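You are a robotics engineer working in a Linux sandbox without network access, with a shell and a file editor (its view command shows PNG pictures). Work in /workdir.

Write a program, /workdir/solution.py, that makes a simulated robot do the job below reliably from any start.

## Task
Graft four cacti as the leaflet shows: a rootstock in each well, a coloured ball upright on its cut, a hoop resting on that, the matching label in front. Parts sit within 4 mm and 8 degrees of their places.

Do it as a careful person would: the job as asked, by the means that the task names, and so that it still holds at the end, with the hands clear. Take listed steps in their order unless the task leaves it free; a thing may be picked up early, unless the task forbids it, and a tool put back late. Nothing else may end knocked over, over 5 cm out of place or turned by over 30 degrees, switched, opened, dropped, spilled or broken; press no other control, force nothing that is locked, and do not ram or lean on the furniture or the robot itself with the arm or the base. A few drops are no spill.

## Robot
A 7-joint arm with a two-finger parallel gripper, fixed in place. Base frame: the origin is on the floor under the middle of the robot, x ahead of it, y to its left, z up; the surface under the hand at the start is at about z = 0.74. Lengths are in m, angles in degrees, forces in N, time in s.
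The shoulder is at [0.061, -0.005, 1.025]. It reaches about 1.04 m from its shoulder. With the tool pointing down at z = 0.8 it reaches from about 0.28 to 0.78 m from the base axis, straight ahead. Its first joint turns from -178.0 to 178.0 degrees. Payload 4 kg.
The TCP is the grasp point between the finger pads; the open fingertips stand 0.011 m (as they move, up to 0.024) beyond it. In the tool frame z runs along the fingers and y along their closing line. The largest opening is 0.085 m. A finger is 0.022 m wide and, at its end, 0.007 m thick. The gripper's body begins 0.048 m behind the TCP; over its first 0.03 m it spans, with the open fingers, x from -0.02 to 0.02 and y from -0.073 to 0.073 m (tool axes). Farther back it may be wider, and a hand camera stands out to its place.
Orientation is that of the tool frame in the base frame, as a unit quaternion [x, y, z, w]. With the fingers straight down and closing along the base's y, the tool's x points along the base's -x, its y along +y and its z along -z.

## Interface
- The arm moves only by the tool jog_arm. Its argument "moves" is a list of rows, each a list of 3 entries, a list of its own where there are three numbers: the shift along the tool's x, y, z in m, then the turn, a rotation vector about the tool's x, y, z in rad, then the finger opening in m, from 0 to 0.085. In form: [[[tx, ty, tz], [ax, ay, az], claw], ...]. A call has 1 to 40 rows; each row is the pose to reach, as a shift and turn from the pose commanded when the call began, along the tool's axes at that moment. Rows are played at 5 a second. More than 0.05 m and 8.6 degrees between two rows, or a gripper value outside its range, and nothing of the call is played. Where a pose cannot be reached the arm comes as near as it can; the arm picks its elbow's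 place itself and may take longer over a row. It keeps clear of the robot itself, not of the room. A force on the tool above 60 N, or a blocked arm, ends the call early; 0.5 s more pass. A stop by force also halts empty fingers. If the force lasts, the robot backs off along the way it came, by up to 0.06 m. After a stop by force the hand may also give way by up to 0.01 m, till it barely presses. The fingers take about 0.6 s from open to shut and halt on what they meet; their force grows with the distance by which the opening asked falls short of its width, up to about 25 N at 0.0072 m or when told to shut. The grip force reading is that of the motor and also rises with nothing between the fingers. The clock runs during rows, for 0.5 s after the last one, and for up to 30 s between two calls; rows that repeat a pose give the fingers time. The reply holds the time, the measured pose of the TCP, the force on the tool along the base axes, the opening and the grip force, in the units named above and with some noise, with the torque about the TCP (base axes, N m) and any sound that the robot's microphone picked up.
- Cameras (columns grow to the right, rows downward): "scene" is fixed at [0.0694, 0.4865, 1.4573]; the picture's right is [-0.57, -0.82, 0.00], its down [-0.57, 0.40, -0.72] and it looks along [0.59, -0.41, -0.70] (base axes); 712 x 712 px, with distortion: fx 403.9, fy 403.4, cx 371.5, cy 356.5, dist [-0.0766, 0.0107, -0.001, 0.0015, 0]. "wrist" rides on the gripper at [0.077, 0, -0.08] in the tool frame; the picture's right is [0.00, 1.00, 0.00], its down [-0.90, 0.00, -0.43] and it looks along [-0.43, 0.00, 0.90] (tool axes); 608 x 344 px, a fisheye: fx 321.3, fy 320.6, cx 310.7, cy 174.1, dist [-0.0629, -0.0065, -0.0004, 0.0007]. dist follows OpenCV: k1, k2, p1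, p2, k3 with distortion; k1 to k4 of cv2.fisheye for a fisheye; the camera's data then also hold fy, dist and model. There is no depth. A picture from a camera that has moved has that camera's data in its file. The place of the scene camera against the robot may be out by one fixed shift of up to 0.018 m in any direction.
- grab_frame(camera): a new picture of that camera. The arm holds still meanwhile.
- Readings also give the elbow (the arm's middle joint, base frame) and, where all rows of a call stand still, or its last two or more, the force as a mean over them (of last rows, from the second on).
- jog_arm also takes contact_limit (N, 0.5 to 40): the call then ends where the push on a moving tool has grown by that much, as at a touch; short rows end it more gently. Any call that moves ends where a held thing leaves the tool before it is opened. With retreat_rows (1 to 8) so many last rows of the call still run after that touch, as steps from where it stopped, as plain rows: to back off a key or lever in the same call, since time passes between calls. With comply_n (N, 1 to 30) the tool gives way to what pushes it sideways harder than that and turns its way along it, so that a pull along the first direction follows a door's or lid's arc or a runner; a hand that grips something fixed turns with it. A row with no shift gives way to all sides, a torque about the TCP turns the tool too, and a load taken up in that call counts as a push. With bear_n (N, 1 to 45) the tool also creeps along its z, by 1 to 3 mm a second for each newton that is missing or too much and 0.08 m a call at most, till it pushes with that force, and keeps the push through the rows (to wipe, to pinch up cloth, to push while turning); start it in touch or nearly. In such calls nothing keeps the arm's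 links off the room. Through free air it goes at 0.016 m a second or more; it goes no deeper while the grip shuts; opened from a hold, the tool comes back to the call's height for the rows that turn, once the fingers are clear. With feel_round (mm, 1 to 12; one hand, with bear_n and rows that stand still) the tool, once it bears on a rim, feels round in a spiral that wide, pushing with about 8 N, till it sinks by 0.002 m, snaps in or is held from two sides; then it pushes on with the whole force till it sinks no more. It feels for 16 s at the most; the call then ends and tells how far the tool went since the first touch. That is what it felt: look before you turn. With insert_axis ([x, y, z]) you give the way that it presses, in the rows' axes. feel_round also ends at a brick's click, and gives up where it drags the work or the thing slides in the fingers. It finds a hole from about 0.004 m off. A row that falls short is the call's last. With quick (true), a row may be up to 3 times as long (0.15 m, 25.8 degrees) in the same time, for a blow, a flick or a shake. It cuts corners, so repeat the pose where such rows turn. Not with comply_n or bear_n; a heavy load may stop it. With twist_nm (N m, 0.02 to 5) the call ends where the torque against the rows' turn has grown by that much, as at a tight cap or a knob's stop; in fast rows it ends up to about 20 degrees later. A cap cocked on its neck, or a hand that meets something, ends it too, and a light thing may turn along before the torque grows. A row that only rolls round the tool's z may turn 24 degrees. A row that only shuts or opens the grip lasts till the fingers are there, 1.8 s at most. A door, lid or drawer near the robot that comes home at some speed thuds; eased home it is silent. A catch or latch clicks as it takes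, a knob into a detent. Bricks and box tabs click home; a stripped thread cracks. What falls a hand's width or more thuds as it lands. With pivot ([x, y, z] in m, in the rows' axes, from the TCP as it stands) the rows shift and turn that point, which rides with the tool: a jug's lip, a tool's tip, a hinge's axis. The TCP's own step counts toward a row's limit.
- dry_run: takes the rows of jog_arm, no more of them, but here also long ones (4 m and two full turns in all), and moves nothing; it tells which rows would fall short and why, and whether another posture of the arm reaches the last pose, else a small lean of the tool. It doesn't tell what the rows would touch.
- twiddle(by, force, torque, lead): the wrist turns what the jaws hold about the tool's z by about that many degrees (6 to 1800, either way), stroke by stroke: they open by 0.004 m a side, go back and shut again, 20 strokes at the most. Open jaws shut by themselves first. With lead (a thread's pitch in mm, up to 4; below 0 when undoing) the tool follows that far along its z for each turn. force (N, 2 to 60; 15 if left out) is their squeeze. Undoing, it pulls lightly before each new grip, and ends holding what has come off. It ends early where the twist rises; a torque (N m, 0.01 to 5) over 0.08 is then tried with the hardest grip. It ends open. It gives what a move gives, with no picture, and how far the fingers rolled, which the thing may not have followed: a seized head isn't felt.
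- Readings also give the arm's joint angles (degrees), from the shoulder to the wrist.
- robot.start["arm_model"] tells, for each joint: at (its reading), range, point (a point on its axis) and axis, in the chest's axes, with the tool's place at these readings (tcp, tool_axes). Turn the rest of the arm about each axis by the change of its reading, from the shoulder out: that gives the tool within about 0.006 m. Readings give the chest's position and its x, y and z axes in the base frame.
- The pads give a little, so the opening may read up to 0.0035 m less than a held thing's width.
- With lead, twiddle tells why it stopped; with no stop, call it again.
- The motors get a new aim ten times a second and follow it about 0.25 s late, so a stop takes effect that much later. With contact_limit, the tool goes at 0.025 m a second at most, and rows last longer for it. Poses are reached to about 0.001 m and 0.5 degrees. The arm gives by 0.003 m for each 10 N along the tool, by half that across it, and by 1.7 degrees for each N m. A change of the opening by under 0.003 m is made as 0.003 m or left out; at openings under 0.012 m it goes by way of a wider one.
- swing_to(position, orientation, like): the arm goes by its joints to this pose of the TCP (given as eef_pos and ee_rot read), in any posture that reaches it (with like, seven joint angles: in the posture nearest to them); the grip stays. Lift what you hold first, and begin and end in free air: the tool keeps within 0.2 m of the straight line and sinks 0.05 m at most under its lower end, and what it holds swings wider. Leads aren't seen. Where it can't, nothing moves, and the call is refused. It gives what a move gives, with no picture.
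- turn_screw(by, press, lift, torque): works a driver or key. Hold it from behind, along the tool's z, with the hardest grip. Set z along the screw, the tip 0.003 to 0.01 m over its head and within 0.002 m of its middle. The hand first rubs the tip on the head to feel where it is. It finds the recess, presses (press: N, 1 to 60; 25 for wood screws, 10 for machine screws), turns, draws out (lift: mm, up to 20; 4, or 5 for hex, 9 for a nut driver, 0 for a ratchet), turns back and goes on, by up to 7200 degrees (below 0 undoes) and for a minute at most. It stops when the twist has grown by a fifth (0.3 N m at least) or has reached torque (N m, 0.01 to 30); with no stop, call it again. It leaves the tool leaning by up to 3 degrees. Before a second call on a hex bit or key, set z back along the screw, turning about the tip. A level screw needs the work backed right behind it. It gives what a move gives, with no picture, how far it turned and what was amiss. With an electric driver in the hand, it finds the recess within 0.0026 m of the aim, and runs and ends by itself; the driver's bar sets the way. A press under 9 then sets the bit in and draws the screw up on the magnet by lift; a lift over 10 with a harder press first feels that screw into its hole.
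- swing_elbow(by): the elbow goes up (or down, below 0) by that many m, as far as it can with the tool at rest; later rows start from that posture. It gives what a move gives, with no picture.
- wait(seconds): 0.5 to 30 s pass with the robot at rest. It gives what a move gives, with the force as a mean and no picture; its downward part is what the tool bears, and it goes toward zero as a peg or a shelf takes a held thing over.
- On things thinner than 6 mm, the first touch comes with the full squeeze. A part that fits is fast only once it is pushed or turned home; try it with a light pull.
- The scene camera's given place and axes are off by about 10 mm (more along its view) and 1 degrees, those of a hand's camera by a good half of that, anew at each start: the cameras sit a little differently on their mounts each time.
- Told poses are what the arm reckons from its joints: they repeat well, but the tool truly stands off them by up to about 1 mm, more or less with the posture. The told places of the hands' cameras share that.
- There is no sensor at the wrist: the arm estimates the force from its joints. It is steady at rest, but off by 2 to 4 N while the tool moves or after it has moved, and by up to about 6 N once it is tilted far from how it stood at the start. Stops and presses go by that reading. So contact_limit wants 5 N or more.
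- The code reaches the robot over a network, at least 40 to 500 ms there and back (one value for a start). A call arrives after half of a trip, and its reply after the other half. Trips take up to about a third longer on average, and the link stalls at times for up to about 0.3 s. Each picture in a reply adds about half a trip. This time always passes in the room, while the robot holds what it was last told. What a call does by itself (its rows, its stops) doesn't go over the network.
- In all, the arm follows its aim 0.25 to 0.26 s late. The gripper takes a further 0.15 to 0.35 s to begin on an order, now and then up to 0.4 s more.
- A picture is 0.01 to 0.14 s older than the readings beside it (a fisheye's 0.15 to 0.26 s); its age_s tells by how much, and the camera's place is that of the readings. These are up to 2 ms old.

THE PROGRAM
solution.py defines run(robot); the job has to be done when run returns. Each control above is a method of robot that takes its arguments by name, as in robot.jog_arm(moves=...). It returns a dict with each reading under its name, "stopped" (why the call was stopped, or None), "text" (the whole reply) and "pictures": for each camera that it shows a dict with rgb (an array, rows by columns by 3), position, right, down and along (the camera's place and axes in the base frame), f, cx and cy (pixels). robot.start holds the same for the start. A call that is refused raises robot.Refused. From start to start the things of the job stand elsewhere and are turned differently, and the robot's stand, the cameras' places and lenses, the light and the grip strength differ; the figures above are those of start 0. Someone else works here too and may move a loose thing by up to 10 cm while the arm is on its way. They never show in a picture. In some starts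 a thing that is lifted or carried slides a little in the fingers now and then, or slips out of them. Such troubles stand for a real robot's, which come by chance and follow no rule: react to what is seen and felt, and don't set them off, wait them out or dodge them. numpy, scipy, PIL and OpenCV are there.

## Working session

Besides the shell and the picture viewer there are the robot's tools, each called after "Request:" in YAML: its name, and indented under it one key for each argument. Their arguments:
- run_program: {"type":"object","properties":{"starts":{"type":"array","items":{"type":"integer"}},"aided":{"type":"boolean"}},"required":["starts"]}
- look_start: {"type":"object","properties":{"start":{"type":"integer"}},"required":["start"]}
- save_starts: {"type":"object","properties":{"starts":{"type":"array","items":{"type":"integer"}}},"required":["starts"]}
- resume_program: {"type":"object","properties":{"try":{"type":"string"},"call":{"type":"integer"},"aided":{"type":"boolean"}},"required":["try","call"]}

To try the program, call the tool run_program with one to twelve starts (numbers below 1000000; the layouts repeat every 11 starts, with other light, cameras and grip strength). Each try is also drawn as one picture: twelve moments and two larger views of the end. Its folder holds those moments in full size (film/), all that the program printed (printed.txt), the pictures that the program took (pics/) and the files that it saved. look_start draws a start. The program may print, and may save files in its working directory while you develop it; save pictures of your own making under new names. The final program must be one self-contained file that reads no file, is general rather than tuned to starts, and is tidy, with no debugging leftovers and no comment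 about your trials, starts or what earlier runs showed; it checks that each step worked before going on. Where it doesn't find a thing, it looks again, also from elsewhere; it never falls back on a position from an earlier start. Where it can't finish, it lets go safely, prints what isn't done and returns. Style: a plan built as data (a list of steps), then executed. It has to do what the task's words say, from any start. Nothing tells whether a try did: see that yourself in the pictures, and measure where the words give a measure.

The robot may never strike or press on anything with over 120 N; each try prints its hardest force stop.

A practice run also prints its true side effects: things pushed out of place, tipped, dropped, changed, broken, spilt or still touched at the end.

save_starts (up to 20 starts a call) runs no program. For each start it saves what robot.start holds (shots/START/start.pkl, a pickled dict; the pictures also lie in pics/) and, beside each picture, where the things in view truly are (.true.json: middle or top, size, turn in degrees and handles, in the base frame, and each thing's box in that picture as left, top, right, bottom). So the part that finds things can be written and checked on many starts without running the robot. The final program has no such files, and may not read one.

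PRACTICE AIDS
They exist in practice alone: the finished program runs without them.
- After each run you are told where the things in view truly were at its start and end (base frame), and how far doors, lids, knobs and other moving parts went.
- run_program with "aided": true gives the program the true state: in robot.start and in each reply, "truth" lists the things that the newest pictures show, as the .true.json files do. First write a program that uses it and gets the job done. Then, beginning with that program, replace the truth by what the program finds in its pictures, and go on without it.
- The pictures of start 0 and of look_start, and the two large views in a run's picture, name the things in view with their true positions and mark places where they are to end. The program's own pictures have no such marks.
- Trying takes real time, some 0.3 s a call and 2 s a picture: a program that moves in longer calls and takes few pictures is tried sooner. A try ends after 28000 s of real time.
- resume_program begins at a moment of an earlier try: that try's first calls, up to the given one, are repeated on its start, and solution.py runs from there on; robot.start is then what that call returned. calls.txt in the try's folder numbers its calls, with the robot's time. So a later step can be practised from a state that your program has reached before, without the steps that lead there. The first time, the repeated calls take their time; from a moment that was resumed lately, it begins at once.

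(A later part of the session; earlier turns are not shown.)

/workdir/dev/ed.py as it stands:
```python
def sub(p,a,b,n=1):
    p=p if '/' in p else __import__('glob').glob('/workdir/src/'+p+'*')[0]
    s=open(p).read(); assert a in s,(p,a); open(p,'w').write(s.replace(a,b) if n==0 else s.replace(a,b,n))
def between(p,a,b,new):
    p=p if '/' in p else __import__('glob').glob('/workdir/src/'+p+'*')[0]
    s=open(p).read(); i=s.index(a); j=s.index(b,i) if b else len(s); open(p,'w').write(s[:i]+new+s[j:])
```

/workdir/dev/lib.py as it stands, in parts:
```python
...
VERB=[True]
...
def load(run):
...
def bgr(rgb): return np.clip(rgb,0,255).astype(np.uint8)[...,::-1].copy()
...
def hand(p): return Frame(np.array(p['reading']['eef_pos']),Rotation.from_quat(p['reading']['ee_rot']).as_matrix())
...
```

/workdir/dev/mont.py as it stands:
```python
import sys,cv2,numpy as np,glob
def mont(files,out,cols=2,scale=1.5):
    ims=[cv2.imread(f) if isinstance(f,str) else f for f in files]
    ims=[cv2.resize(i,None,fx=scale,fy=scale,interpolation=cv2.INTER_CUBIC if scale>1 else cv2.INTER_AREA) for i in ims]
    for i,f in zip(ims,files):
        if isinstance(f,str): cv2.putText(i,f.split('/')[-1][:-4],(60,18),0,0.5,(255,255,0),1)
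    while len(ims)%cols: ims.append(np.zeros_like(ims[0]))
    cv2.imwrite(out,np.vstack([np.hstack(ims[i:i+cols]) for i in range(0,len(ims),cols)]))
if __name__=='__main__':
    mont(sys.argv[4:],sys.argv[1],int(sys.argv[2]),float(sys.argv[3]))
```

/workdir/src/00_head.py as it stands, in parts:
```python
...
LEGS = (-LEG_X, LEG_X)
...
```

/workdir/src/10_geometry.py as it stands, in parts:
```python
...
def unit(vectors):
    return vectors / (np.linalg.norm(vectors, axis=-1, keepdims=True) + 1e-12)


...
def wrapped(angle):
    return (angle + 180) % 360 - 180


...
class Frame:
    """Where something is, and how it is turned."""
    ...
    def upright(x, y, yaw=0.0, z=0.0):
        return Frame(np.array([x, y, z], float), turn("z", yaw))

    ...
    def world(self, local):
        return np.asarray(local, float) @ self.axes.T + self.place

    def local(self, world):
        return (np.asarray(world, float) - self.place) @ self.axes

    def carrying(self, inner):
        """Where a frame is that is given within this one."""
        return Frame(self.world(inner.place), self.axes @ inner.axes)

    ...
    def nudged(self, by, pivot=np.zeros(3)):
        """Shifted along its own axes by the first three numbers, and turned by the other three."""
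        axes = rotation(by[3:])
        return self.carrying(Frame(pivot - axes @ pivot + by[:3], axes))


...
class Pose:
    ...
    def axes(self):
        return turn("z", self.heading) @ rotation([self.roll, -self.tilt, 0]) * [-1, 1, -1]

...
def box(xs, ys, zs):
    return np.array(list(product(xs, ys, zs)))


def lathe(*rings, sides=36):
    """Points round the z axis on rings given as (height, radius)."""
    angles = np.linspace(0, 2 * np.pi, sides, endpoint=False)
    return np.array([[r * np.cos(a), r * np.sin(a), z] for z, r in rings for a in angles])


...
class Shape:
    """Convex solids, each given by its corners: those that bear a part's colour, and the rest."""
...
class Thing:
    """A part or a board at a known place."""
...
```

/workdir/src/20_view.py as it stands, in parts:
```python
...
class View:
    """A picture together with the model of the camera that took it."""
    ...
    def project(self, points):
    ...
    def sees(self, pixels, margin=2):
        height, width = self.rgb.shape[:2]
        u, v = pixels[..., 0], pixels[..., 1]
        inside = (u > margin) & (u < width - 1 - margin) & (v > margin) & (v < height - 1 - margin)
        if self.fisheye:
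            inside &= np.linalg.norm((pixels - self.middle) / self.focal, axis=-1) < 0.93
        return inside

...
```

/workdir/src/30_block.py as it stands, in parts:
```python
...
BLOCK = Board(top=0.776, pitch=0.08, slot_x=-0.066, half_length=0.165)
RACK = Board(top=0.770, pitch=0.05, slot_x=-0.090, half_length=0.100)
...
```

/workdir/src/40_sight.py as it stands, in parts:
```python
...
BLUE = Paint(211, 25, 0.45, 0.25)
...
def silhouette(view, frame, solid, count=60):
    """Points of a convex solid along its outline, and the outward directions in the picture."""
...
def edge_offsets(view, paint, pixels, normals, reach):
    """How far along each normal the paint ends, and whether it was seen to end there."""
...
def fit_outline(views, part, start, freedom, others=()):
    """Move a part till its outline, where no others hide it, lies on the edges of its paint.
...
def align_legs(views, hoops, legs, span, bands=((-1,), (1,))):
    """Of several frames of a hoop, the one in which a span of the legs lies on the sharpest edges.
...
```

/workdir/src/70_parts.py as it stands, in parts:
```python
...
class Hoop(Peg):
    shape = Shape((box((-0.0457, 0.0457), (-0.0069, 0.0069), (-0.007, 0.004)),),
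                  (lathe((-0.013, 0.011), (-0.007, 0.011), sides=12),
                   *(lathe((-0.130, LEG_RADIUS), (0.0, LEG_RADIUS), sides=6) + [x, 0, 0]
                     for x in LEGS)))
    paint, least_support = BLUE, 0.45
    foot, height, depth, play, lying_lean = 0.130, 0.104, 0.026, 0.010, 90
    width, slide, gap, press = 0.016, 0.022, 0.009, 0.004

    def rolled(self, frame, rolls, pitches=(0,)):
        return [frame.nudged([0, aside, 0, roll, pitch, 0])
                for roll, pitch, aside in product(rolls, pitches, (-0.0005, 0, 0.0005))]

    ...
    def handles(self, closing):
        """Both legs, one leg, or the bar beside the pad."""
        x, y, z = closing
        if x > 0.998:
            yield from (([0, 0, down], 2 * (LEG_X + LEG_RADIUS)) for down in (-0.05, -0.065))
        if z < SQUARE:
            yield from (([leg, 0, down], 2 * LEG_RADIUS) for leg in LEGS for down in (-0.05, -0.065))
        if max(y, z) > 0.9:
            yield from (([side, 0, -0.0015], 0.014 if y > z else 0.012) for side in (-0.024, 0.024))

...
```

```bash
cd /workdir && export OMP_NUM_THREADS=1; cat > dev/legtest.py <<'E'
exec(open('/workdir/dev/lib.py').read())
VERB[0]=False
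C=pickle.load(open('/workdir/dev/legs.pkl','rb')); H=Hoop(); ims=[]
for c in C:
    p=c['p']; v=View(p['pic'],*c['cal'],[Thing(BLOCK,Frame(*c['b'])),Thing(RACK,Frame(*c['rack']))]); held=Frame(*c['held']); prior=hand(p).carrying(held)
    if c['tilt']>0: continue
    t=min([t for t in p['truth'] if 'hoop' in t['name']],key=lambda t:np.linalg.norm(t['centre']-prior.world([0,0,-.062])))
    if np.linalg.norm(t['centre']-prior.world([0,0,-.062]))>0.03: continue
    err=lambda f:np.round((f.local(t['centre'])-[0,0,-.062])*1000,1)
    f,sup,_=fit_outline([v],H,prior,(0.01,0.01,0.005,0,0,5))
    g=align_legs([v],H.rolled(f,np.linspace(-12,12,81)),LEGS,(0.014,0.124))
    g2,sup2,_=fit_outline([v],H,g,(0.004,0.004,0.004,0,0,3))
    g2=align_legs([v],H.rolled(g2,np.linspace(-3,3,31)),LEGS,(0.014,0.124))
    print(c['run'],p['i'],c['n'],'w%.0f'%(c['w']*1000),'t%.0f'%c['tilt'],'cl %.2f'%abs(held.axes[1,0]),'tilt',t['tilt'],'| prior',err(prior),'| bar',np.round(prior.local(f.place)*1000,1),'%.2f'%sup,err(f),'| legs',err(g),'%.2f'%sup2,err(g2),'l%.1f'%g2.lean,'dy %.0f'%(wrapped(2*(g2.yaw-t['yaw']))/2))
E
python3 dev/legtest.py
```

```text
021_start103 531 0 w4 t-64 cl 1.00 tilt 1 | prior [-0.1 -7.   0.9] | bar [-1.1 -8.4  1.4] 0.64 [ 1.   1.4 -0.4] | legs [ 1.   2.6 -0.4] 0.64 [ 1.1  2.6 -0.3] l0.6 dy -3
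021_start103 538 1 w4 t-64 cl 1.00 tilt 0 | prior [-0.3 -6.9  1.3] | bar [ 3.2 -3.2  3.4] 0.59 [-3.7 -3.5 -2.1] | legs [-3.7 -3.5 -2.1] 0.59 [-3.7 -3.6 -2.1] l0.4 dy 1
021_start104 338 0 w4 t-42 cl 1.00 tilt 2 | prior [-0.4  2.3 -0.2] | bar [ 0.1 -1.6  0.8] 0.64 [-0.6  3.9 -1. ] | legs [-0.6  1.4 -1.1] 0.64 [-0.6  1.6 -1.2] l1.5 dy 0
021_start104 345 1 w4 t-42 cl 1.00 tilt 3 | prior [-0.   2.  -0.2] | bar [-0.3 -0.3  2.9] 0.57 [ 0.3  2.3 -3.1] | legs [ 0.3  0.6 -3.1] 0.61 [ 0.2  0.6 -3. ] l1.6 dy 0
022_start103 856 0 w80 t-50 cl 1.00 tilt 1 | prior [-0.2 -1.1 -0.7] | bar [-4.7  1.5  4.4] 0.82 [ 4.1 -3.  -5.1] | legs [ 4.1 -2.5 -5.2] 0.82 [ 4.3 -3.3 -5.5] l0.3 dy 0
022_start103 863 1 w80 t-50 cl 1.00 tilt 1 | prior [-0.1 -1.  -0.1] | bar [-5.   1.4  4.9] 0.82 [ 4.6 -3.  -5. ] | legs [ 4.6 -2.8 -5. ] 0.82 [ 4.7 -2.6 -5.2] l0.8 dy 0
022_start103 1089 0 w80 t-50 cl 1.00 tilt 2 | prior [-0.3 -2.5  0.3] | bar [-3.9  1.   5.1] 0.75 [ 3.8 -3.3 -4.8] | legs [ 3.8 -1.  -4.9] 0.73 [ 4.5 -1.2 -5.7] l2.4 dy 0
022_start103 1096 1 w80 t-50 cl 1.00 tilt 3 | prior [-0.4 -3.3  0.9] | bar [3.7 0.7 5.1] 0.77 [-3.8 -4.2 -4.1] | legs [-3.8 -2.9 -4.2] 0.75 [ 4.4 -2.  -4.7] l2.4 dy 0
022_start106 638 0 w80 t-50 cl 1.00 tilt 1 | prior [ 0.  -0.6 -1. ] | bar [3.9 1.  4.9] 0.70 [-3.8 -1.9 -5.9] | legs [-3.8 -2.  -5.9] 0.68 [-3.9 -2.1 -6. ] l0.4 dy -0
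022_start106 645 1 w80 t-50 cl 1.00 tilt 1 | prior [ 0.2 -0.7 -0.9] | bar [3.9 1.3 4.5] 0.70 [-3.5 -2.2 -5.4] | legs [-3.5 -2.3 -5.4] 0.59 [ 0.3  0.1 -0.7] l0.2 dy -0
023_start103 268 0 w4 t-45 cl 1.00 tilt 0 | prior [ 0.7 -0.9 -0.9] | bar [-0.8  1.2  4.1] 0.76 [ 1.7 -2.  -5. ] | legs [ 1.7 -0.8 -5. ] 0.74 [ 1.8 -0.8 -5.5] l1.6 dy -0
023_start106 483 0 w4 t-45 cl 1.00 tilt 0 | prior [ 0.2  0.1 -0.9] | bar [-0.2 -0.9  1.1] 0.86 [ 0.5  1.  -2. ] | legs [ 0.5 -5.5 -1.8] 0.84 [ 0.4 -5.3 -1.1] l5.6 dy 1
023_start106 490 1 w4 t-45 cl 1.00 tilt 2 | prior [-0.1 -0.5 -0.9] | bar [-0.4 -1.4  0.6] 0.80 [ 0.4  0.9 -1.5] | legs [ 0.4 -4.9 -1.4] 0.84 [ 0.4 -4.7 -1. ] l3.0 dy 0
023_start106 494 2 w4 t-45 cl 1.00 tilt 2 | prior [-0.   0.2 -0.6] | bar [-0.3 -1.8  0.8] 0.77 [ 0.4  1.9 -1.4] | legs [ 0.4 -3.9 -1.3] 0.77 [ 0.7 -3.9 -2.7] l2.0 dy 0
023_start106 498 3 w4 t-45 cl 1.00 tilt 3 | prior [ 0.5 -0.2 -0.8] | bar [-0.1 -1.8  0.9] 0.84 [ 0.7  1.5 -1.6] | legs [ 0.7 -3.7 -1.5] 0.84 [ 0.7 -1.  -1.3] l1.7 dy -0
023_start106 614 0 w4 t-45 cl 1.00 tilt 0 | prior [0.5 0.8 0. ] | bar [-0.1 -0.8  1.4] 0.79 [ 0.5  1.6 -1.3] | legs [ 0.5 -0.6 -1.4] 0.79 [ 0.5 -0.6 -1.3] l2.5 dy 0
023_start106 621 1 w4 t-45 cl 1.00 tilt 2 | prior [0.5 1.3 0.2] | bar [ 0.  -0.3  1.3] 0.77 [ 0.3  1.6 -1.1] | legs [ 0.3 -0.6 -1.1] 0.77 [ 0.3 -0.6 -1.1] l0.8 dy 1
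023_start106 625 2 w4 t-45 cl 1.00 tilt 2 | prior [-0.   1.2 -0.2] | bar [ 0.3 -0.4  1.1] 0.71 [-0.4  1.6 -1.2] | legs [-0.4 -0.3 -1.2] 0.68 [-0.4 -0.4 -1.4] l1.0 dy 0
023_start106 629 3 w4 t-45 cl 1.00 tilt 1 | prior [ 0.8  1.2 -0.3] | bar [-0.4  1.2  4.5] 0.71 [ 1.1  0.1 -4.8] | legs [ 1.1 -0.6 -4.8] 0.73 [ 1.2 -0.4 -4.9] l1.0 dy 0
023_start111 286 0 w4 t-45 cl 1.00 tilt 0 | prior [-0.2  0.3 -0.6] | bar [-0.9  2.   4.3] 0.77 [ 0.9 -1.7 -4.9] | legs [ 0.9 -4.6 -4.8] 0.76 [ 0.8 -4.6 -4.6] l2.4 dy -0
023_start111 376 0 w4 t-45 cl 1.00 tilt 0 | prior [-0.   0.3  0.7] | bar [-1.2  1.7  5.2] 0.76 [ 1.1 -1.4 -4.6] | legs [ 1.1 -4.3 -4.5] 0.74 [ 1.  -4.4 -3.9] l2.6 dy 0
023_start111 383 1 w4 t-45 cl 1.00 tilt 12 | prior [-0.1 -1.1 -0.3] | bar [-1.7  1.4  5.7] 0.76 [ 1.4 -2.6 -5.9] | legs [ 1.4 -0.9 -6. ] 0.76 [ 1.5 -1.  -6.5] l13.9 dy -1
023_start111 387 2 w4 t-45 cl 1.00 tilt 1 | prior [ 0.7 -1.   0.6] | bar [-1.   1.1  5.3] 0.87 [ 1.5 -2.3 -4.7] | legs [ 1.5 -0.4 -4.7] 0.87 [ 1.6 -0.3 -5. ] l2.4 dy -0
023_start111 391 3 w4 t-45 cl 1.00 tilt 1 | prior [ 0.5 -0.8  0.8] | bar [-0.8  1.2  5.2] 0.91 [ 1.1 -2.1 -4.4] | legs [ 1.1 -3.6 -4.3] 0.91 [ 1.  -3.9 -4.1] l1.8 dy 0
023_start111 498 0 w4 t-45 cl 1.00 tilt 0 | prior [-0.  -0.4 -0.3] | bar [-1.5  1.4  4.2] 0.67 [ 1.3 -1.9 -4.5] | legs [ 1.3 -4.1 -4.4] 0.69 [ 1.2 -5.9 -3.9] l3.4 dy 0
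024_start113 377 0 w80 t-50 cl 1.00 tilt 1 | prior [ 0.1 -0.  -0.6] | bar [3.3 2.2 3.5] 0.72 [-3.4 -1.9 -4.1] | legs [-3.4 -2.4 -4.1] 0.70 [-3.4 -2.4 -4.1] l0.2 dy -0
024_start113 384 1 w80 t-50 cl 1.00 tilt 1 | prior [ 0.8  0.2 -0.5] | bar [3.8 2.5 3.5] 0.75 [-3.2 -2.  -4.1] | legs [-3.2 -2.5 -4.1] 0.75 [-3.2 -2.5 -4.1] l0.3 dy -0
024_start113 388 2 w80 t-50 cl 1.00 tilt 0 | prior [-0.   0.  -0.6] | bar [3.9 2.3 3.4] 0.75 [-4.1 -1.9 -4. ] | legs [-4.1 -2.6 -4. ] 0.75 [-4.1 -2.5 -3.9] l0.8 dy 0
024_start113 392 3 w80 t-50 cl 1.00 tilt 3 | prior [ 0.5  0.3 -1. ] | bar [3.9 2.6 3.3] 0.77 [-3.6 -1.9 -4.3] | legs [-3.6 -1.7 -4.4] 0.75 [-3.8 -1.5 -4.5] l3.2 dy -0
024_start113 463 0 w4 t-58 cl 1.00 tilt 6 | prior [ 0.2  2.4 -1.9] | bar [-1.7  0.2  3.1] 0.79 [ 1.7  2.3 -5.1] | legs [ 1.7 -4.2 -5. ] 0.79 [ 1.9 -7.6 -5.5] l7.5 dy -1
024_start113 470 1 w4 t-58 cl 1.00 tilt 0 | prior [ 1.   2.3 -1.8] | bar [-0.9  1.4  3.6] 0.80 [ 1.9  1.  -5.5] | legs [ 1.9  9.6 -4.8] 0.79 [ 2.   9.4 -5.2] l13.0 dy 0
024_start113 474 2 w4 t-58 cl 1.00 tilt 3 | prior [-0.   2.2 -2.4] | bar [-1.5  1.4  3.6] 0.80 [ 1.5  0.8 -6. ] | legs [ 1.5  9.6 -5.3] 0.77 [ 1.6  9.6 -5.6] l10.5 dy -0
024_start113 478 3 w4 t-58 cl 1.00 tilt 1 | prior [ 1.   2.2 -2.6] | bar [-1.4  1.4  3.4] 0.80 [ 2.4  0.9 -5.9] | legs [ 2.4  9.6 -5.2] 0.79 [ 2.5  9.4 -5.6] l12.6 dy -1
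024_start113 552 0 w4 t-42 cl 0.00 tilt 1 | prior [ 5.2  0.2 -1.3] | bar [ 5.4 -0.7  6.7] 0.94 [-0.2  1.  -8. ] | legs [-0.2 16.  -6.1] 0.95 [-0.6 15.9 -2.6] l12.6 dy -0
024_start113 559 1 w4 t-42 cl 0.00 tilt 2 | prior [ 5.2  0.6 -1.6] | bar [ 6.2 -1.2  7.2] 1.00 [-1.   1.8 -8.8] | legs [-1.  16.6 -6.9] 0.95 [-1.2 18.6 -3.5] l14.4 dy 0
024_start113 563 2 w4 t-42 cl 0.00 tilt 5 | prior [ 5.4  0.1 -1.5] | bar [ 7.  -1.   6.9] 1.00 [-1.6  1.1 -8.4] | legs [-1.6 15.5 -6.6] 0.97 [-1.8 18.5 -3.3] l15.4 dy 0
024_start113 567 3 w4 t-42 cl 0.00 tilt 3 | prior [ 5.1 -0.  -1.9] | bar [ 6.9 -1.6  6.6] 1.00 [-1.8  1.6 -8.5] | legs [-1.8 15.3 -6.9] 1.00 [-2.1 15.3 -4.1] l12.4 dy 0
024_start113 738 0 w80 t-50 cl 1.00 tilt 2 | prior [-0.  -0.9 -0.8] | bar [2.5 1.3 3.5] 0.68 [-2.7 -2.1 -4.3] | legs [-2.7 -0.2 -4.3] 0.73 [-1.7  0.3 -3.5] l2.1 dy -1
024_start113 745 1 w80 t-50 cl 1.00 tilt 1 | prior [-0.1 -1.3 -0.4] | bar [2.9 1.7 3.5] 0.70 [-3.2 -2.7 -3.9] | legs [-3.2 -1.5 -3.9] 0.70 [-3.8 -1.8 -4.4] l1.0 dy -1
024_start113 749 2 w80 t-50 cl 1.00 tilt 3 | prior [ 0.6 -0.6  0.2] | bar [3.4 1.9 3.9] 0.74 [-2.9 -2.3 -3.7] | legs [-2.9 -1.1 -3.7] 0.74 [-3.3 -1.3 -4. ] l3.3 dy -0
024_start113 753 3 w80 t-50 cl 1.00 tilt 1 | prior [-0.3 -1.1 -0.7] | bar [2.7 1.4 3.5] 0.70 [-3.2 -2.3 -4.2] | legs [-3.2 -1.1 -4.2] 0.72 [-3.7 -1.4 -4.6] l0.4 dy -1
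```

```bash
cd /workdir && export OMP_NUM_THREADS=1; cat > dev/tmp.py <<'E'
exec(open('/workdir/dev/lib.py').read())
VERB[0]=False
C=pickle.load(open('/workdir/dev/legs.pkl','rb')); H=Hoop(); ims=[]
for c in C:
    p=c['p']
    if (c['run'][:3],p['i']) not in [('024',388),('023',483),('023',286),('022',638)]: continue
    v=View(p['pic'],*c['cal'],[Thing(BLOCK,Frame(*c['b'])),Thing(RACK,Frame(*c['rack']))]); held=Frame(*c['held']); prior=hand(p).carrying(held)
    t=min([t for t in p['truth'] if 'hoop' in t['name']],key=lambda t:np.linalg.norm(t['centre']-prior.world([0,0,-.062]))); print(t)
    f=Frame.upright(*t['centre'][:2],t['yaw'],t['centre'][2]+.062)
    im=cv2.resize(bgr(v.rgb),None,fx=1.5,fy=1.5,interpolation=cv2.INTER_CUBIC)
    for s in H.shape.solids:
        q,n=silhouette(v,f,s,200 if len(s)==8 else 30)
        for u in (v.project(f.world(q))+.5)*1.5-.5: cv2.circle(im,tuple(np.round(u).astype(int)),1,(0,255,0),-1)
    ims.append(im)
mont(ims,'v/m1.png',2,1)
E
python3 dev/tmp.py
```

```text
{'name': 'grafting hoop', 'centre': [0.658, -0.314, 0.863], 'size': [0.092, 0.022, 0.136], 'yaw': 1.0, 'tilt': 1, 'foot_top_z': [0.794, 0.932]}
{'name': 'grafting hoop', 'centre': [0.654, -0.265, 0.863], 'size': [0.092, 0.022, 0.136], 'yaw': 8.0, 'tilt': 0, 'foot_top_z': [0.795, 0.932]}
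{'name': 'grafting hoop', 'centre': [0.577, -0.452, 0.862], 'size': [0.092, 0.022, 0.136], 'yaw': -4.0, 'tilt': 0, 'foot_top_z': [0.794, 0.93]}
{'name': 'grafting hoop', 'centre': [0.529, -0.427, 0.844], 'size': [0.092, 0.022, 0.136], 'yaw': 172.0, 'tilt': 0, 'foot_top_z': [0.775, 0.912]}
```

View /workdir/v/m1.png

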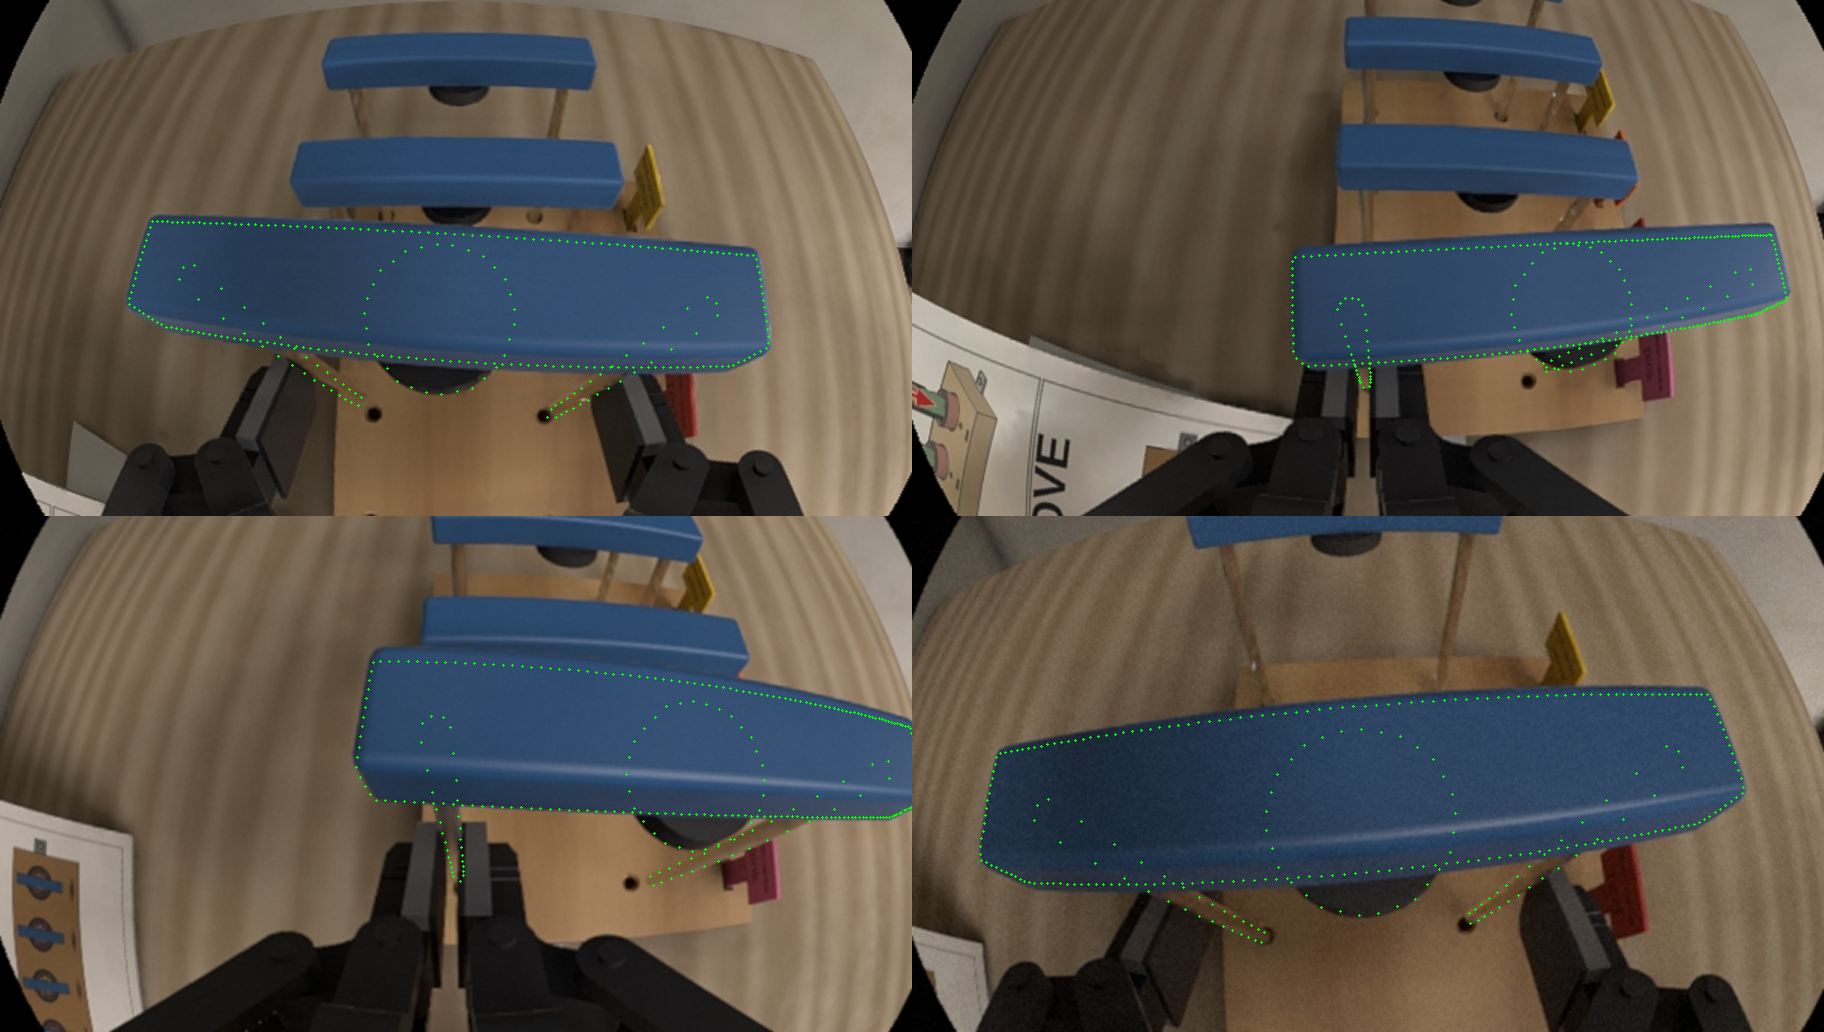

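```bash
cd /workdir && export OMP_NUM_THREADS=1; cat dev/exams.py; cat dev/exam.py; cat > dev/tmp.py <<'E'
exec(open('/workdir/dev/lib.py').read())
VERB[0]=False
C=pickle.load(open('/workdir/dev/legs.pkl','rb')); H=Hoop()
D=unit(np.array([d for d in product((-1,-.41,0,.41,1),repeat=3) if max(map(abs,d))==1]))
def rbox(a,b,top,bot,r): return (box((r-a,a-r),(r-b,b-r),(bot+r,top-r))[:,None]+r*D).reshape(-1,3)
S=[]
for c in C:
    p=c['p']
    if c['tilt']>0 or c['n']>1: continue
    v=View(p['pic'],*c['cal'],[Thing(BLOCK,Frame(*c['b']))]); held=Frame(*c['held']); prior=hand(p).carrying(held)
    t=min([t for t in p['truth'] if 'hoop' in t['name']],key=lambda t:np.linalg.norm(t['centre']-prior.world([0,0,-.062])))
    if t['tilt']>2 or np.linalg.norm(t['centre']-prior.world([0,0,-.062]))>0.01: continue
    S.append((v,Frame.upright(*t['centre'][:2],t['yaw'],t['centre'][2]+.062),c['run'],p['i']))
dims=np.array([.046,.008,.006,-.006,.002]); X=np.zeros((len(S),6)); sc=np.array([.001,.002,.0005,1.5,.3,1])
for it in range(5):
    T=[]
    for (v,f,_,_),x in zip(S,X):
        g=f.nudged(x*sc); pts,n=silhouette(v,g,rbox(*dims),120); px=v.project(g.world(pts)); off,ok=edge_offsets(v,BLUE,px,n,[12,8,4,3,3][it]); ok&=v.sees(px)
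        a,b,top,bot,r=dims; core=np.clip(pts,[r-a,r-b,bot+r],[a-r,b-r,top-r]); u=(core-[r-a,r-b,bot+r])/np.array([2*a-2*r,2*b-2*r,top-bot-2*r]); d=(pts-core)/r
        T.append((u[ok],d[ok],n[ok],(px+off[:,None]*n)[ok]))
    def res(z):
        a,b,top,bot,r=z[:5]/1000; out=[z[5:]]
        for (v,f,_,_),x,(u,d,n,e) in zip(S,z[5:].reshape(-1,6),T):
            pts=np.array([r-a,r-b,bot+r])+u*np.array([2*a-2*r,2*b-2*r,top-bot-2*r])+d*r
            out.append(np.sum((v.project(f.nudged(x*sc).world(pts))-e)*n,1)/2)
        return np.concatenate(out)
    fit=least_squares(res,np.append(dims*1000,X),loss='soft_l1',f_scale=.5,max_nfev=8); dims=fit.x[:5]/1000; X=fit.x[5:].reshape(-1,6); print(dims*1000,np.median(abs(fit.fun))*2,flush=True)
for s,x in zip(S,X): print(s[2:],np.round(x*sc*[1000,1000,1000,1,1,1],1))
E
python3 dev/tmp.py
```

```text
# replay examine with jittered places; prints only the bad ones
exec(open('/workdir/dev/exam.py').read().split('def job')[0])
def job(run,key,n):
    cv2.setNumThreads(1); VERB[0]=False
    L,P=pics(run); m,b,bal=recal(P); out=[]; dice=np.random.default_rng(1)
    for part,place,ps in cases(run):
        if isinstance(part,Ball) or key not in str(part)+'@%d'%ps[-1]: continue
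        Q=[p for p in P if p['i'] in ps]; V=[View(p['pic'],m,bal,boards(b)) for p in Q]
        T=[t for p in Q for t in p['truth'] if kind_of(t)==part and apart(np.array(t['centre']),place)<0.10]
        if not T: continue
        t=min(T,key=lambda t:apart(np.array(t['centre']),place)-(t['tilt']>5)); O=true_things(Q,b,t); r=[]; bad=0
        for k in range(n):
            f=part.make_out(V,place+dice.normal(0,.003,3),O)
            if f:
                e=np.linalg.norm(np.array(t['centre'])-f.world([0,0,MID[type(part).__name__]]))*1000; r.append('%.0f/%.1f'%(f.lean,e)); bad+=e>3 or abs(f.lean-t['tilt'])>4.5
            else: r.append('none'); bad+=1
        out.append((bad,'%s@%d %s tilt %d %s'%(run,ps[-1],part,t['tilt'],r)))
    return out
runs=sorted(os.path.basename(d) for a in sys.argv[3:] for d in glob.glob('/workdir/runs/'+a+('' if 'start' in a else '_*')))
import multiprocessing as mp
with mp.Pool(2) as pool: R=sum(pool.starmap(job,[(r,sys.argv[1],int(sys.argv[2])) for r in runs],1),[])
print(len(R),'cases',sum(b for b,_ in R),'bad',*[m for b,m in R if b],sep='\n')
# replay the examine() calls of runs
exec(open('/workdir/dev/lib.py').read())
import re
def cases(run):
    out=[]; ps=[]
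    for l in open('/workdir/runs/%s/out.txt'%run):
        m=re.search(r'\[pic (\d+)',l)
        if m: ps.append(int(m.group(1)))
        m=re.search(r'   fit (\w+ )?\w+ (\d) F',l)
        if m: n=int(m.group(2))
        m=re.search(r'examined (?:(\w+) )?(\w+) \[(.*?)\]',l)
        if m: out.append((globals()[m.group(2).title()](m.group(1) or ''),np.array(m.group(3).split(),float),ps[-max(n,4):]))
    return out
def job(run,key,draw=True):
    cv2.setNumThreads(1); VERB[0]=False
    L,P=pics(run); m,b,bal=recal(P); out=[]
    for part,place,ps in cases(run):
        if key not in str(part)+'@%d'%ps[-1]: continue
        Q=[p for p in P if p['i'] in ps]; V=[View(p['pic'],m,bal,boards(b)) for p in Q]
        T=[t for p in Q for t in p['truth'] if kind_of(t)==part and apart(np.array(t['centre']),place)<0.13]
        t=min(T,key=lambda t:apart(np.array(t['centre']),place)-(t['tilt']>5)) if T else None
        O=true_things(Q,b,t); VERB[0]='@' in key; f=part.make_out(V,place,O); VERB[0]=False
        msg='%s@%d %s '%(run,ps[-1],part)
        if f: msg+='sup %.2f lean %.0f '%(fit_outline(V,part,f,SEATED,O)[1],f.lean)
        else: msg+='NONE '
        if t: msg+='| true at %s tilt %s '%(b.local(t['centre']).round(3),t['tilt'])
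        if t and f: msg+='err %s'%((np.array(t['centre'])-f.world([0,0,MID[type(part).__name__]]))*1000).round(1)
        g=f or Frame(np.array(t['centre']) if t else place,np.eye(3))
        half=dict(Ball=30,Label=50,Rootstock=75,Hoop=150)[type(part).__name__]
        out.append((msg,[show(v,part,[g],half,150//half,O) for v in V[:4]]))
    return out
if __name__=='__main__':
    runs=sorted(os.path.basename(d) for a in sys.argv[2:] for d in glob.glob('/workdir/runs/'+a+('' if 'start' in a else '_*')))
    import multiprocessing as mp
    with mp.Pool(2) as pool: R=sum(pool.starmap(job,[(r,sys.argv[1]) for r in runs]),[])
    for msg,_ in R: print(msg)
    if R: mont(sum([i for _,i in R[-4:]],[]),'/workdir/v/m1.png',4,1)
[45.5034  7.8671  5.8625 -7.2461  1.8311] 0.6411104982770945
[45.4864  7.7857  5.8808 -8.11    1.8198] 0.35187728294544257
[45.6201  7.8075  5.8016 -8.3132  1.8099] 0.274523956818718
[45.6793  7.8327  5.8595 -8.1775  1.8667] 0.24258545946724697
[45.6837  7.8351  5.8646 -8.177   1.8771] 0.2419214992145349
('021_start103', 531) [-1.4  1.   0.2 -0.3 -1.8  0.5]
('021_start103', 538) [-0.9  0.8  0.2  0.1 -2.   2.5]
('021_start104', 338) [-0.7  3.   0.1 -1.1  0.   0.3]
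('022_start103', 856) [ 0.1  1.1 -0.7 -0.2  0.1  0.3]
('022_start103', 863) [-0.5  1.  -0.9 -0.2  0.1  0.3]
('022_start103', 1089) [ 0.1  1.4 -0.5 -1.2  0.3  0. ]
('022_start106', 638) [ 0.1  0.1  0.3 -0.1  0.1 -0. ]
('022_start106', 645) [-0.2  0.1 -0.2  0.1  0.2 -0.1]
('023_start103', 268) [ 1.   0.1 -0.2  0.1  0.1 -0.4]
('023_start106', 483) [ 0.  -0.6  0.7 -1.3  0.   0.7]
('023_start106', 490) [-0.1  1.5  0.2 -1.5 -0.   0.3]
('023_start106', 614) [-0.3 -1.   0.3 -0.1  0.1 -0.2]
('023_start106', 621) [-0.2  1.5  0.1 -1.6  0.1  0.4]
('023_start111', 286) [ 0.4 -0.5  0.   0.  -0.1 -0.2]
('023_start111', 376) [-0.1 -0.4 -0.1  0.1 -0.2  0.2]
('023_start111', 498) [ 0.3 -0.1 -0.2 -0.1  0.3  0. ]
('024_start113', 377) [ 0.8 -0.4 -0.2 -0.2 -0.  -0. ]
('024_start113', 384) [ 1.2 -0.6 -0.4 -0.2  0.  -0.1]
('024_start113', 470) [-0.8 -0.3 -0.1  0.1  0.1  0.4]
('024_start113', 552) [-0.1  0.8  0.2 -0.2 -0.   0. ]
('024_start113', 559) [ 1.5  1.5  0.2 -0.  -0.   0.2]
('024_start113', 738) [-1.1  0.8  0.5 -0.6 -0.4 -0.4]
('024_start113', 745) [-0.6  0.8 -0.  -0.1 -0.2 -0.5]
```

```bash
cd /workdir && export OMP_NUM_THREADS=1; rm -rf bak/src4; cp -r src bak/src4; python3 - <<'E'
exec(open('dev/ed.py').read())
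sub('10','def lathe(','''def rounded(core, radius):
    """Points that lie round a solid's corners by that radius."""
    return np.concatenate(core[:, None] + radius * unit(box(*[(-1, 0, 1)] * 3)))


def lathe(''')
sub('70',"Shape((box((-0.0457, 0.0457), (-0.0069, 0.0069), (-0.007, 0.004)),),","Shape((rounded(box((-0.0439, 0.0439), (-0.006, 0.006), (-0.0062, 0.004)), 0.0019),),")
sub('70',"0.014 if y > z else 0.012)","0.015)")
E
python3 dev/legtest.py | cut -c1-200; cat dev/hooptest.py dev/hoopcases.py
```

```text
021_start103 531 0 w4 t-64 cl 1.00 tilt 1 | prior [-0.1 -7.   0.9] | bar [-1.1 -8.1  0.1] 0.82 [1.1 1.  0.8] | legs [1.1 2.  0.8] 0.82 [1.1 2.  0.9] l0.8 dy -2
021_start103 538 1 w4 t-64 cl 1.00 tilt 0 | prior [-0.3 -6.9  1.3] | bar [ 2.5 -5.2  1.5] 0.68 [-2.9 -1.5 -0.3] | legs [-2.9 -2.  -0.3] 0.68 [-2.9 -2.  -0.3] l0.4 dy -0
021_start104 338 0 w4 t-42 cl 1.00 tilt 2 | prior [-0.4  2.3 -0.2] | bar [ 0.1 -1.  -0.2] 0.65 [-0.5  3.4  0. ] | legs [-0.5  1.2 -0. ] 0.67 [-0.5  1.4  0. ] l1.2 dy 0
021_start104 345 1 w4 t-42 cl 1.00 tilt 3 | prior [-0.   2.  -0.2] | bar [-0.  -0.7 -0.5] 0.65 [-0.1  2.7  0.3] | legs [ -0.1 -10.    1.1] 0.62 [  0.2 -13.2   1.9] l14.5 dy -0
022_start103 856 0 w80 t-50 cl 1.00 tilt 1 | prior [-0.2 -1.1 -0.7] | bar [-0.4 -0.1 -1.6] 1.00 [ 0.  -1.   0.9] | legs [ 0.  -0.6  0.9] 1.00 [ 0.  -0.6  0.8] l0.9 dy 0
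022_start103 863 1 w80 t-50 cl 1.00 tilt 1 | prior [-0.1 -1.  -0.1] | bar [-0.7 -0.2 -1.2] 1.00 [ 0.5 -0.9  1.1] | legs [ 0.5 -0.2  1.1] 1.00 [ 0.5 -0.2  1. ] l1.2 dy 0
022_start103 1089 0 w80 t-50 cl 1.00 tilt 2 | prior [-0.3 -2.5  0.3] | bar [-0.1 -1.  -0.3] 0.92 [-0.1 -1.5  0.7] | legs [-0.1  0.2  0.7] 0.87 [-0.1  0.3  0.6] l1.5 dy 0
022_start103 1096 1 w80 t-50 cl 1.00 tilt 3 | prior [-0.4 -3.3  0.9] | bar [-0.3 -1.  -0.5] 0.95 [ 0.1 -2.3  1.4] | legs [ 0.1 -0.5  1.4] 0.95 [ 0.1 -0.6  1.3] l2.0 dy 0
022_start106 638 0 w80 t-50 cl 1.00 tilt 1 | prior [ 0.  -0.6 -1. ] | bar [-0.1 -0.6 -0.8] 0.82 [ 0.1  0.  -0.2] | legs [ 0.1  0.2 -0.2] 0.82 [ 0.1  0.4 -0.2] l0.9 dy -0
022_start106 645 1 w80 t-50 cl 1.00 tilt 1 | prior [ 0.2 -0.7 -0.9] | bar [-0.2 -0.4 -1.2] 0.82 [ 0.4 -0.3  0.4] | legs [ 0.4 -0.1  0.4] 0.82 [0.4 0.1 0.4] l0.6 dy -0
023_start103 268 0 w4 t-45 cl 1.00 tilt 0 | prior [ 0.7 -0.9 -0.9] | bar [-0.2 -0.9 -1.3] 0.80 [0.9 0.  0.4] | legs [ 0.9 -0.5  0.4] 0.80 [ 0.9 -0.7  0.4] l0.4 dy -0
023_start106 483 0 w4 t-45 cl 1.00 tilt 0 | prior [ 0.2  0.1 -0.9] | bar [-0.1 -0.7 -0.5] 0.77 [ 0.4  0.8 -0.4] | legs [ 0.4 -5.6 -0.2] 0.67 [ 0.1 -1.9  0.8] l2.5 dy 1
023_start106 490 1 w4 t-45 cl 1.00 tilt 2 | prior [-0.1 -0.5 -0.9] | bar [-0.4 -1.1 -0.8] 0.82 [ 0.3  0.6 -0.1] | legs [ 0.3 -4.7  0.1] 0.87 [ 0.3 -4.7  0.6] l2.9 dy 0
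023_start106 494 2 w4 t-45 cl 1.00 tilt 2 | prior [-0.   0.2 -0.6] | bar [-0.2 -1.5 -0.8] 0.82 [0.3 1.7 0.2] | legs [ 0.3 -3.6  0.3] 0.83 [ 0.2 -4.1  0.8] l2.9 dy 0
023_start106 498 3 w4 t-45 cl 1.00 tilt 3 | prior [ 0.5 -0.2 -0.8] | bar [ 0.  -1.5 -0.6] 0.78 [ 0.6  1.2 -0.2] | legs [ 0.6 -1.2 -0.2] 0.77 [ 0.6 -1.  -0.1] l2.1 dy -0
023_start106 614 0 w4 t-45 cl 1.00 tilt 0 | prior [0.5 0.8 0. ] | bar [ 0.  -0.1  0.4] 0.75 [ 0.4  0.9 -0.3] | legs [ 0.4 -0.5 -0.3] 0.77 [ 0.4 -0.2 -0.2] l0.7 dy -0
023_start106 621 1 w4 t-45 cl 1.00 tilt 2 | prior [0.5 1.3 0.2] | bar [0.2 0.4 0.3] 0.77 [ 0.2  1.  -0.2] | legs [ 0.2 -0.5 -0.2] 0.77 [ 0.2 -0.3 -0.1] l1.6 dy 0
023_start106 625 2 w4 t-45 cl 1.00 tilt 2 | prior [-0.   1.2 -0.2] | bar [ 0.5  0.2 -0. ] 0.80 [-0.5  1.  -0.1] | legs [-0.5 -0.5 -0.1] 0.80 [-0.5 -0.2 -0.1] l1.5 dy 0
023_start106 629 3 w4 t-45 cl 1.00 tilt 1 | prior [ 0.8  1.2 -0.3] | bar [0.4 0.  0.2] 0.83 [ 0.3  1.2 -0.4] | legs [ 0.3 -0.3 -0.4] 0.82 [ 0.3 -0.3 -0.4] l0.6 dy -0
023_start111 286 0 w4 t-45 cl 1.00 tilt 0 | prior [-0.2  0.3 -0.6] | bar [ 0.3 -0.2 -0.7] 0.79 [-0.5  0.4  0.1] | legs [-0.5 -0.1  0.1] 0.79 [-0.5 -0.1  0.1] l0.2 dy -0
023_start111 376 0 w4 t-45 cl 1.00 tilt 0 | prior [-0.   0.3  0.7] | bar [-0.1 -0.   0.3] 0.76 [0.  0.3 0.3] | legs [0.  0.2 0.3] 0.76 [0.1 0.1 0.3] l0.2 dy 0
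023_start111 383 1 w4 t-45 cl 1.00 tilt 12 | prior [-0.1 -1.1 -0.3] | bar [-0.4 -0.5  0.3] 0.76 [ 0.2 -0.6 -0.6] | legs [ 0.2 -1.1 -0.6] 0.76 [ 0.2 -1.1 -0.6] l11.9 dy -0
023_start111 387 2 w4 t-45 cl 1.00 tilt 1 | prior [ 0.7 -1.   0.6] | bar [ 0.2 -0.7  0.2] 0.91 [ 0.5 -0.4  0.4] | legs [ 0.5 -2.7  0.5] 0.91 [ 0.4 -3.   0.8] l1.1 dy -0
023_start111 391 3 w4 t-45 cl 1.00 tilt 1 | prior [ 0.5 -0.8  0.8] | bar [ 0.5 -0.5  0.3] 0.93 [-0.  -0.2  0.6] | legs [-0.  -0.7  0.6] 0.93 [-0.  -0.7  0.6] l0.5 dy 0
023_start111 498 0 w4 t-45 cl 1.00 tilt 0 | prior [-0.  -0.4 -0.3] | bar [-0.3 -0.3 -0.8] 0.71 [ 0.3 -0.1  0.5] | legs [  0.3 -13.1   1.9] 0.62 [ -0.  -12.7   3.3] l13.6 dy -0
024_start113 377 0 w80 t-50 cl 1.00 tilt 1 | prior [ 0.1 -0.  -0.6] | bar [-0.7  0.1 -1. ] 0.90 [ 0.8 -0.2  0.4] | legs [ 0.8 -0.1  0.4] 0.90 [ 0.8 -0.1  0.4] l0.8 dy -0
024_start113 384 1 w80 t-50 cl 1.00 tilt 1 | prior [ 0.8  0.2 -0.5] | bar [-0.4  0.3 -1. ] 0.93 [ 1.2 -0.2  0.5] | legs [1.2 0.1 0.5] 0.93 [ 1.2 -0.4  0.5] l0.6 dy -0
024_start113 388 2 w80 t-50 cl 1.00 tilt 0 | prior [-0.   0.  -0.6] | bar [-0.3  0.1 -1.2] 0.93 [ 0.3 -0.1  0.6] | legs [ 0.3 -0.3  0.6] 0.93 [ 0.3 -0.3  0.6] l0.3 dy -0
024_start113 392 3 w80 t-50 cl 1.00 tilt 3 | prior [ 0.5  0.3 -1. ] | bar [-0.3  0.3 -1.3] 0.95 [ 0.8 -0.1  0.3] | legs [ 0.8 -5.1  0.5] 0.95 [ 0.8 -5.1  0.6] l2.1 dy -0
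024_start113 463 0 w4 t-58 cl 1.00 tilt 6 | prior [ 0.2  2.4 -1.9] | bar [-1.1 -4.7 -3.2] 1.00 [1.  7.1 1.3] | legs [1.  0.9 0.8] 0.98 [1.  1.  0.7] l6.2 dy -1
024_start113 470 1 w4 t-58 cl 1.00 tilt 0 | prior [ 1.   2.3 -1.8] | bar [-0.4 -3.3 -2.6] 1.00 [1.2 5.6 0.7] | legs [ 1.2 -0.   0.4] 1.00 [ 1.2 -0.1  0.4] l1.2 dy 0
024_start113 474 2 w4 t-58 cl 1.00 tilt 3 | prior [-0.   2.2 -2.4] | bar [-1.  -3.6 -3. ] 0.98 [0.8 5.8 0.6] | legs [0.8 1.4 0.4] 1.00 [0.8 1.3 0.3] l1.7 dy -0
024_start113 478 3 w4 t-58 cl 1.00 tilt 1 | prior [ 1.   2.2 -2.6] | bar [-0.9 -3.6 -3.2] 1.00 [1.7 5.8 0.6] | legs [1.7 1.3 0.4] 1.00 [1.7 1.4 0.3] l0.6 dy -1
024_start113 552 0 w4 t-42 cl 0.00 tilt 1 | prior [ 5.2  0.2 -1.3] | bar [ 5.6 -0.5 -1.4] 0.90 [-0.5  0.8  0.1] | legs [-0.5 13.8  1.7] 0.93 [-1.1 16.2  5.1] l14.7 dy 0
024_start113 559 1 w4 t-42 cl 0.00 tilt 2 | prior [ 5.2  0.6 -1.6] | bar [ 7.  -1.1 -0.9] 0.95 [-1.9  1.7 -0.7] | legs [-1.9 15.2  1.1] 0.98 [-2.1 17.   4. ] l14.7 dy 0
024_start113 563 2 w4 t-42 cl 0.00 tilt 5 | prior [ 5.4  0.1 -1.5] | bar [ 7.9 -0.9 -1.1] 0.95 [-2.4  1.  -0.4] | legs [-2.4 14.4  1.3] 0.98 [-2.7 16.   4.4] l16.0 dy 0
024_start113 567 3 w4 t-42 cl 0.00 tilt 3 | prior [ 5.1 -0.  -1.9] | bar [ 0.  -1.4 -1.6] 0.80 [ 5.1  1.4 -0.3] | legs [ 5.1 14.8  1.4] 0.78 [ 5.1 17.2  4.6] l15.7 dy 0
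024_start113 738 0 w80 t-50 cl 1.00 tilt 2 | prior [-0.  -0.9 -0.8] | bar [-0.8 -0.3 -0.5] 0.83 [ 0.7 -0.7 -0.3] | legs [ 0.7  0.4 -0.3] 0.83 [ 0.7  0.3 -0.4] l1.5 dy -1
024_start113 745 1 w80 t-50 cl 1.00 tilt 1 | prior [-0.1 -1.3 -0.4] | bar [-0.6 -0.1 -0.6] 0.87 [ 0.5 -1.2  0.2] | legs [ 0.5 -0.3  0.2] 0.87 [ 0.5 -0.4  0.2] l0.8 dy -1
024_start113 749 2 w80 t-50 cl 1.00 tilt 3 | prior [ 0.6 -0.6  0.2] | bar [-0.6 -0.  -0.5] 0.90 [ 1.2 -0.6  0.7] | legs [1.2 1.1 0.7] 0.90 [1.2 1.  0.6] l3.9 dy -0
024_start113 753 3 w80 t-50 cl 1.00 tilt 1 | prior [-0.3 -1.1 -0.7] | bar [-1.  -0.3 -0.7] 0.88 [ 0.6 -0.8  0. ] | legs [0.6 0.7 0. ] 0.88 [ 0.6  0.6 -0. ] l0.3 dy -1
exec(open('/workdir/dev/lib.py').read()); VERB[0]=False
C=pickle.load(open('/workdir/dev/hoops.pkl','rb'))
def make(mode):
  def align_legs(views, hoops, legs, span):
    points = np.array([[x, 0, -z] for x in legs for z in np.linspace(*span, 50)])
    lines = np.array([hoop.world(points) for hoop in hoops])
    total = -100.0 * (lines[..., 2].min(1) < TABLE)
    for view in views:
        light = blurred(np.log(view.rgb + 20), 0.7)
        aside = LEG_RADIUS * unit(np.cross(lines - view.place, lines[:, 1:2] - lines[:, :1]))
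        middle, edge = view.project(lines), view.project(lines + aside)
        across = 0.7 * unit(edge - middle)
        clear = view.sees(middle) * sample(1 - cv2.dilate(view.painted(BLUE), np.ones((5, 5))), middle)
        def step(k): p = middle + k * (edge - middle); return np.linalg.norm(cv2.blur(sample(light, p + across) - sample(light, p - across), (5, 1)), axis=-1)
        if mode==0: S=[np.sqrt(step(-1)),np.sqrt(step(1))]
        if mode==1: S=[np.sqrt(np.mean([step(k) for k in (-1,-.5,0,.5,1)],0))]
        if mode==2: S=[np.sqrt(step(k)) for k in (-1,-.5,0,.5,1)]
        if mode==3: S=[np.sqrt(step(k)) for k in (-.7,.7)]
        if mode==4: S=[np.sqrt(step(k)+step(k/2)) for k in (-.9,.9)]
        for s in S: total += np.log((s * clear).reshape(len(hoops), len(legs), -1).mean(-1) + 0.01).sum(1)
    return hoops[total.argmax()]
  return align_legs
def job(key):
    global align_legs, rough_frame
    cv2.setNumThreads(1); c=C[key]; b=Frame(*c['block']); V=[View(p['pic'],c['m'],c['bal'],boards(b)) for p in c['Q']]; O=true_things(c['Q'],b,c['true']); out=[]
    rough_frame=lambda *a: Frame(*c['rough'])
    for mode in range(5):
        align_legs=make(mode); f=Hoop().make_out(V,None,O)
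        out.append(np.linalg.norm(np.array(c['true']['centre'])-f.world([0,0,-.062]))*1000 if f else 99)
    return key,c['true']['tilt'],np.round(out,1)
import multiprocessing as mp
with mp.Pool(2) as pool: R=pool.map(job,list(C))
for r in R: print(*r)
print(np.mean([np.minimum(r[2],10) for r in R],0))
exec(open('/workdir/dev/exam.py').read().split('def job')[0])
C=pickle.load(open('/workdir/dev/hoops.pkl','rb')) if os.path.exists('/workdir/dev/hoops.pkl') else {}
VERB[0]=False
for run in sorted(os.path.basename(d) for a in sys.argv[1:] for d in glob.glob('/workdir/runs/'+a+('' if 'start' in a else '_*'))):
    cs=[c for c in cases(run) if c[0]==Hoop()]
    if not cs: continue
    L,P=pics(run); m,b,bal=recal(P)
    for part,place,ps in cs:
        Q=[p for p in P if p['i'] in ps]; V=[View(p['pic'],m,bal,boards(b)) for p in Q]
        T=[t for p in Q for t in p['truth'] if kind_of(t)==part and apart(np.array(t['centre']),place)<0.10]
        if not T: continue
        t=min(T,key=lambda t:apart(np.array(t['centre']),place)-(t['tilt']>5)); O=true_things(Q,b,t); f=rough_frame(V,part.probes,place,O)
        C['%s@%d'%(run,ps[-1])]=dict(true=t,Q=Q,m=m,bal=bal,block=(b.place,b.axes),rough=(f.place,f.axes))
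pickle.dump(C,open('/workdir/dev/hoops.pkl','wb')); print(len(C))
```

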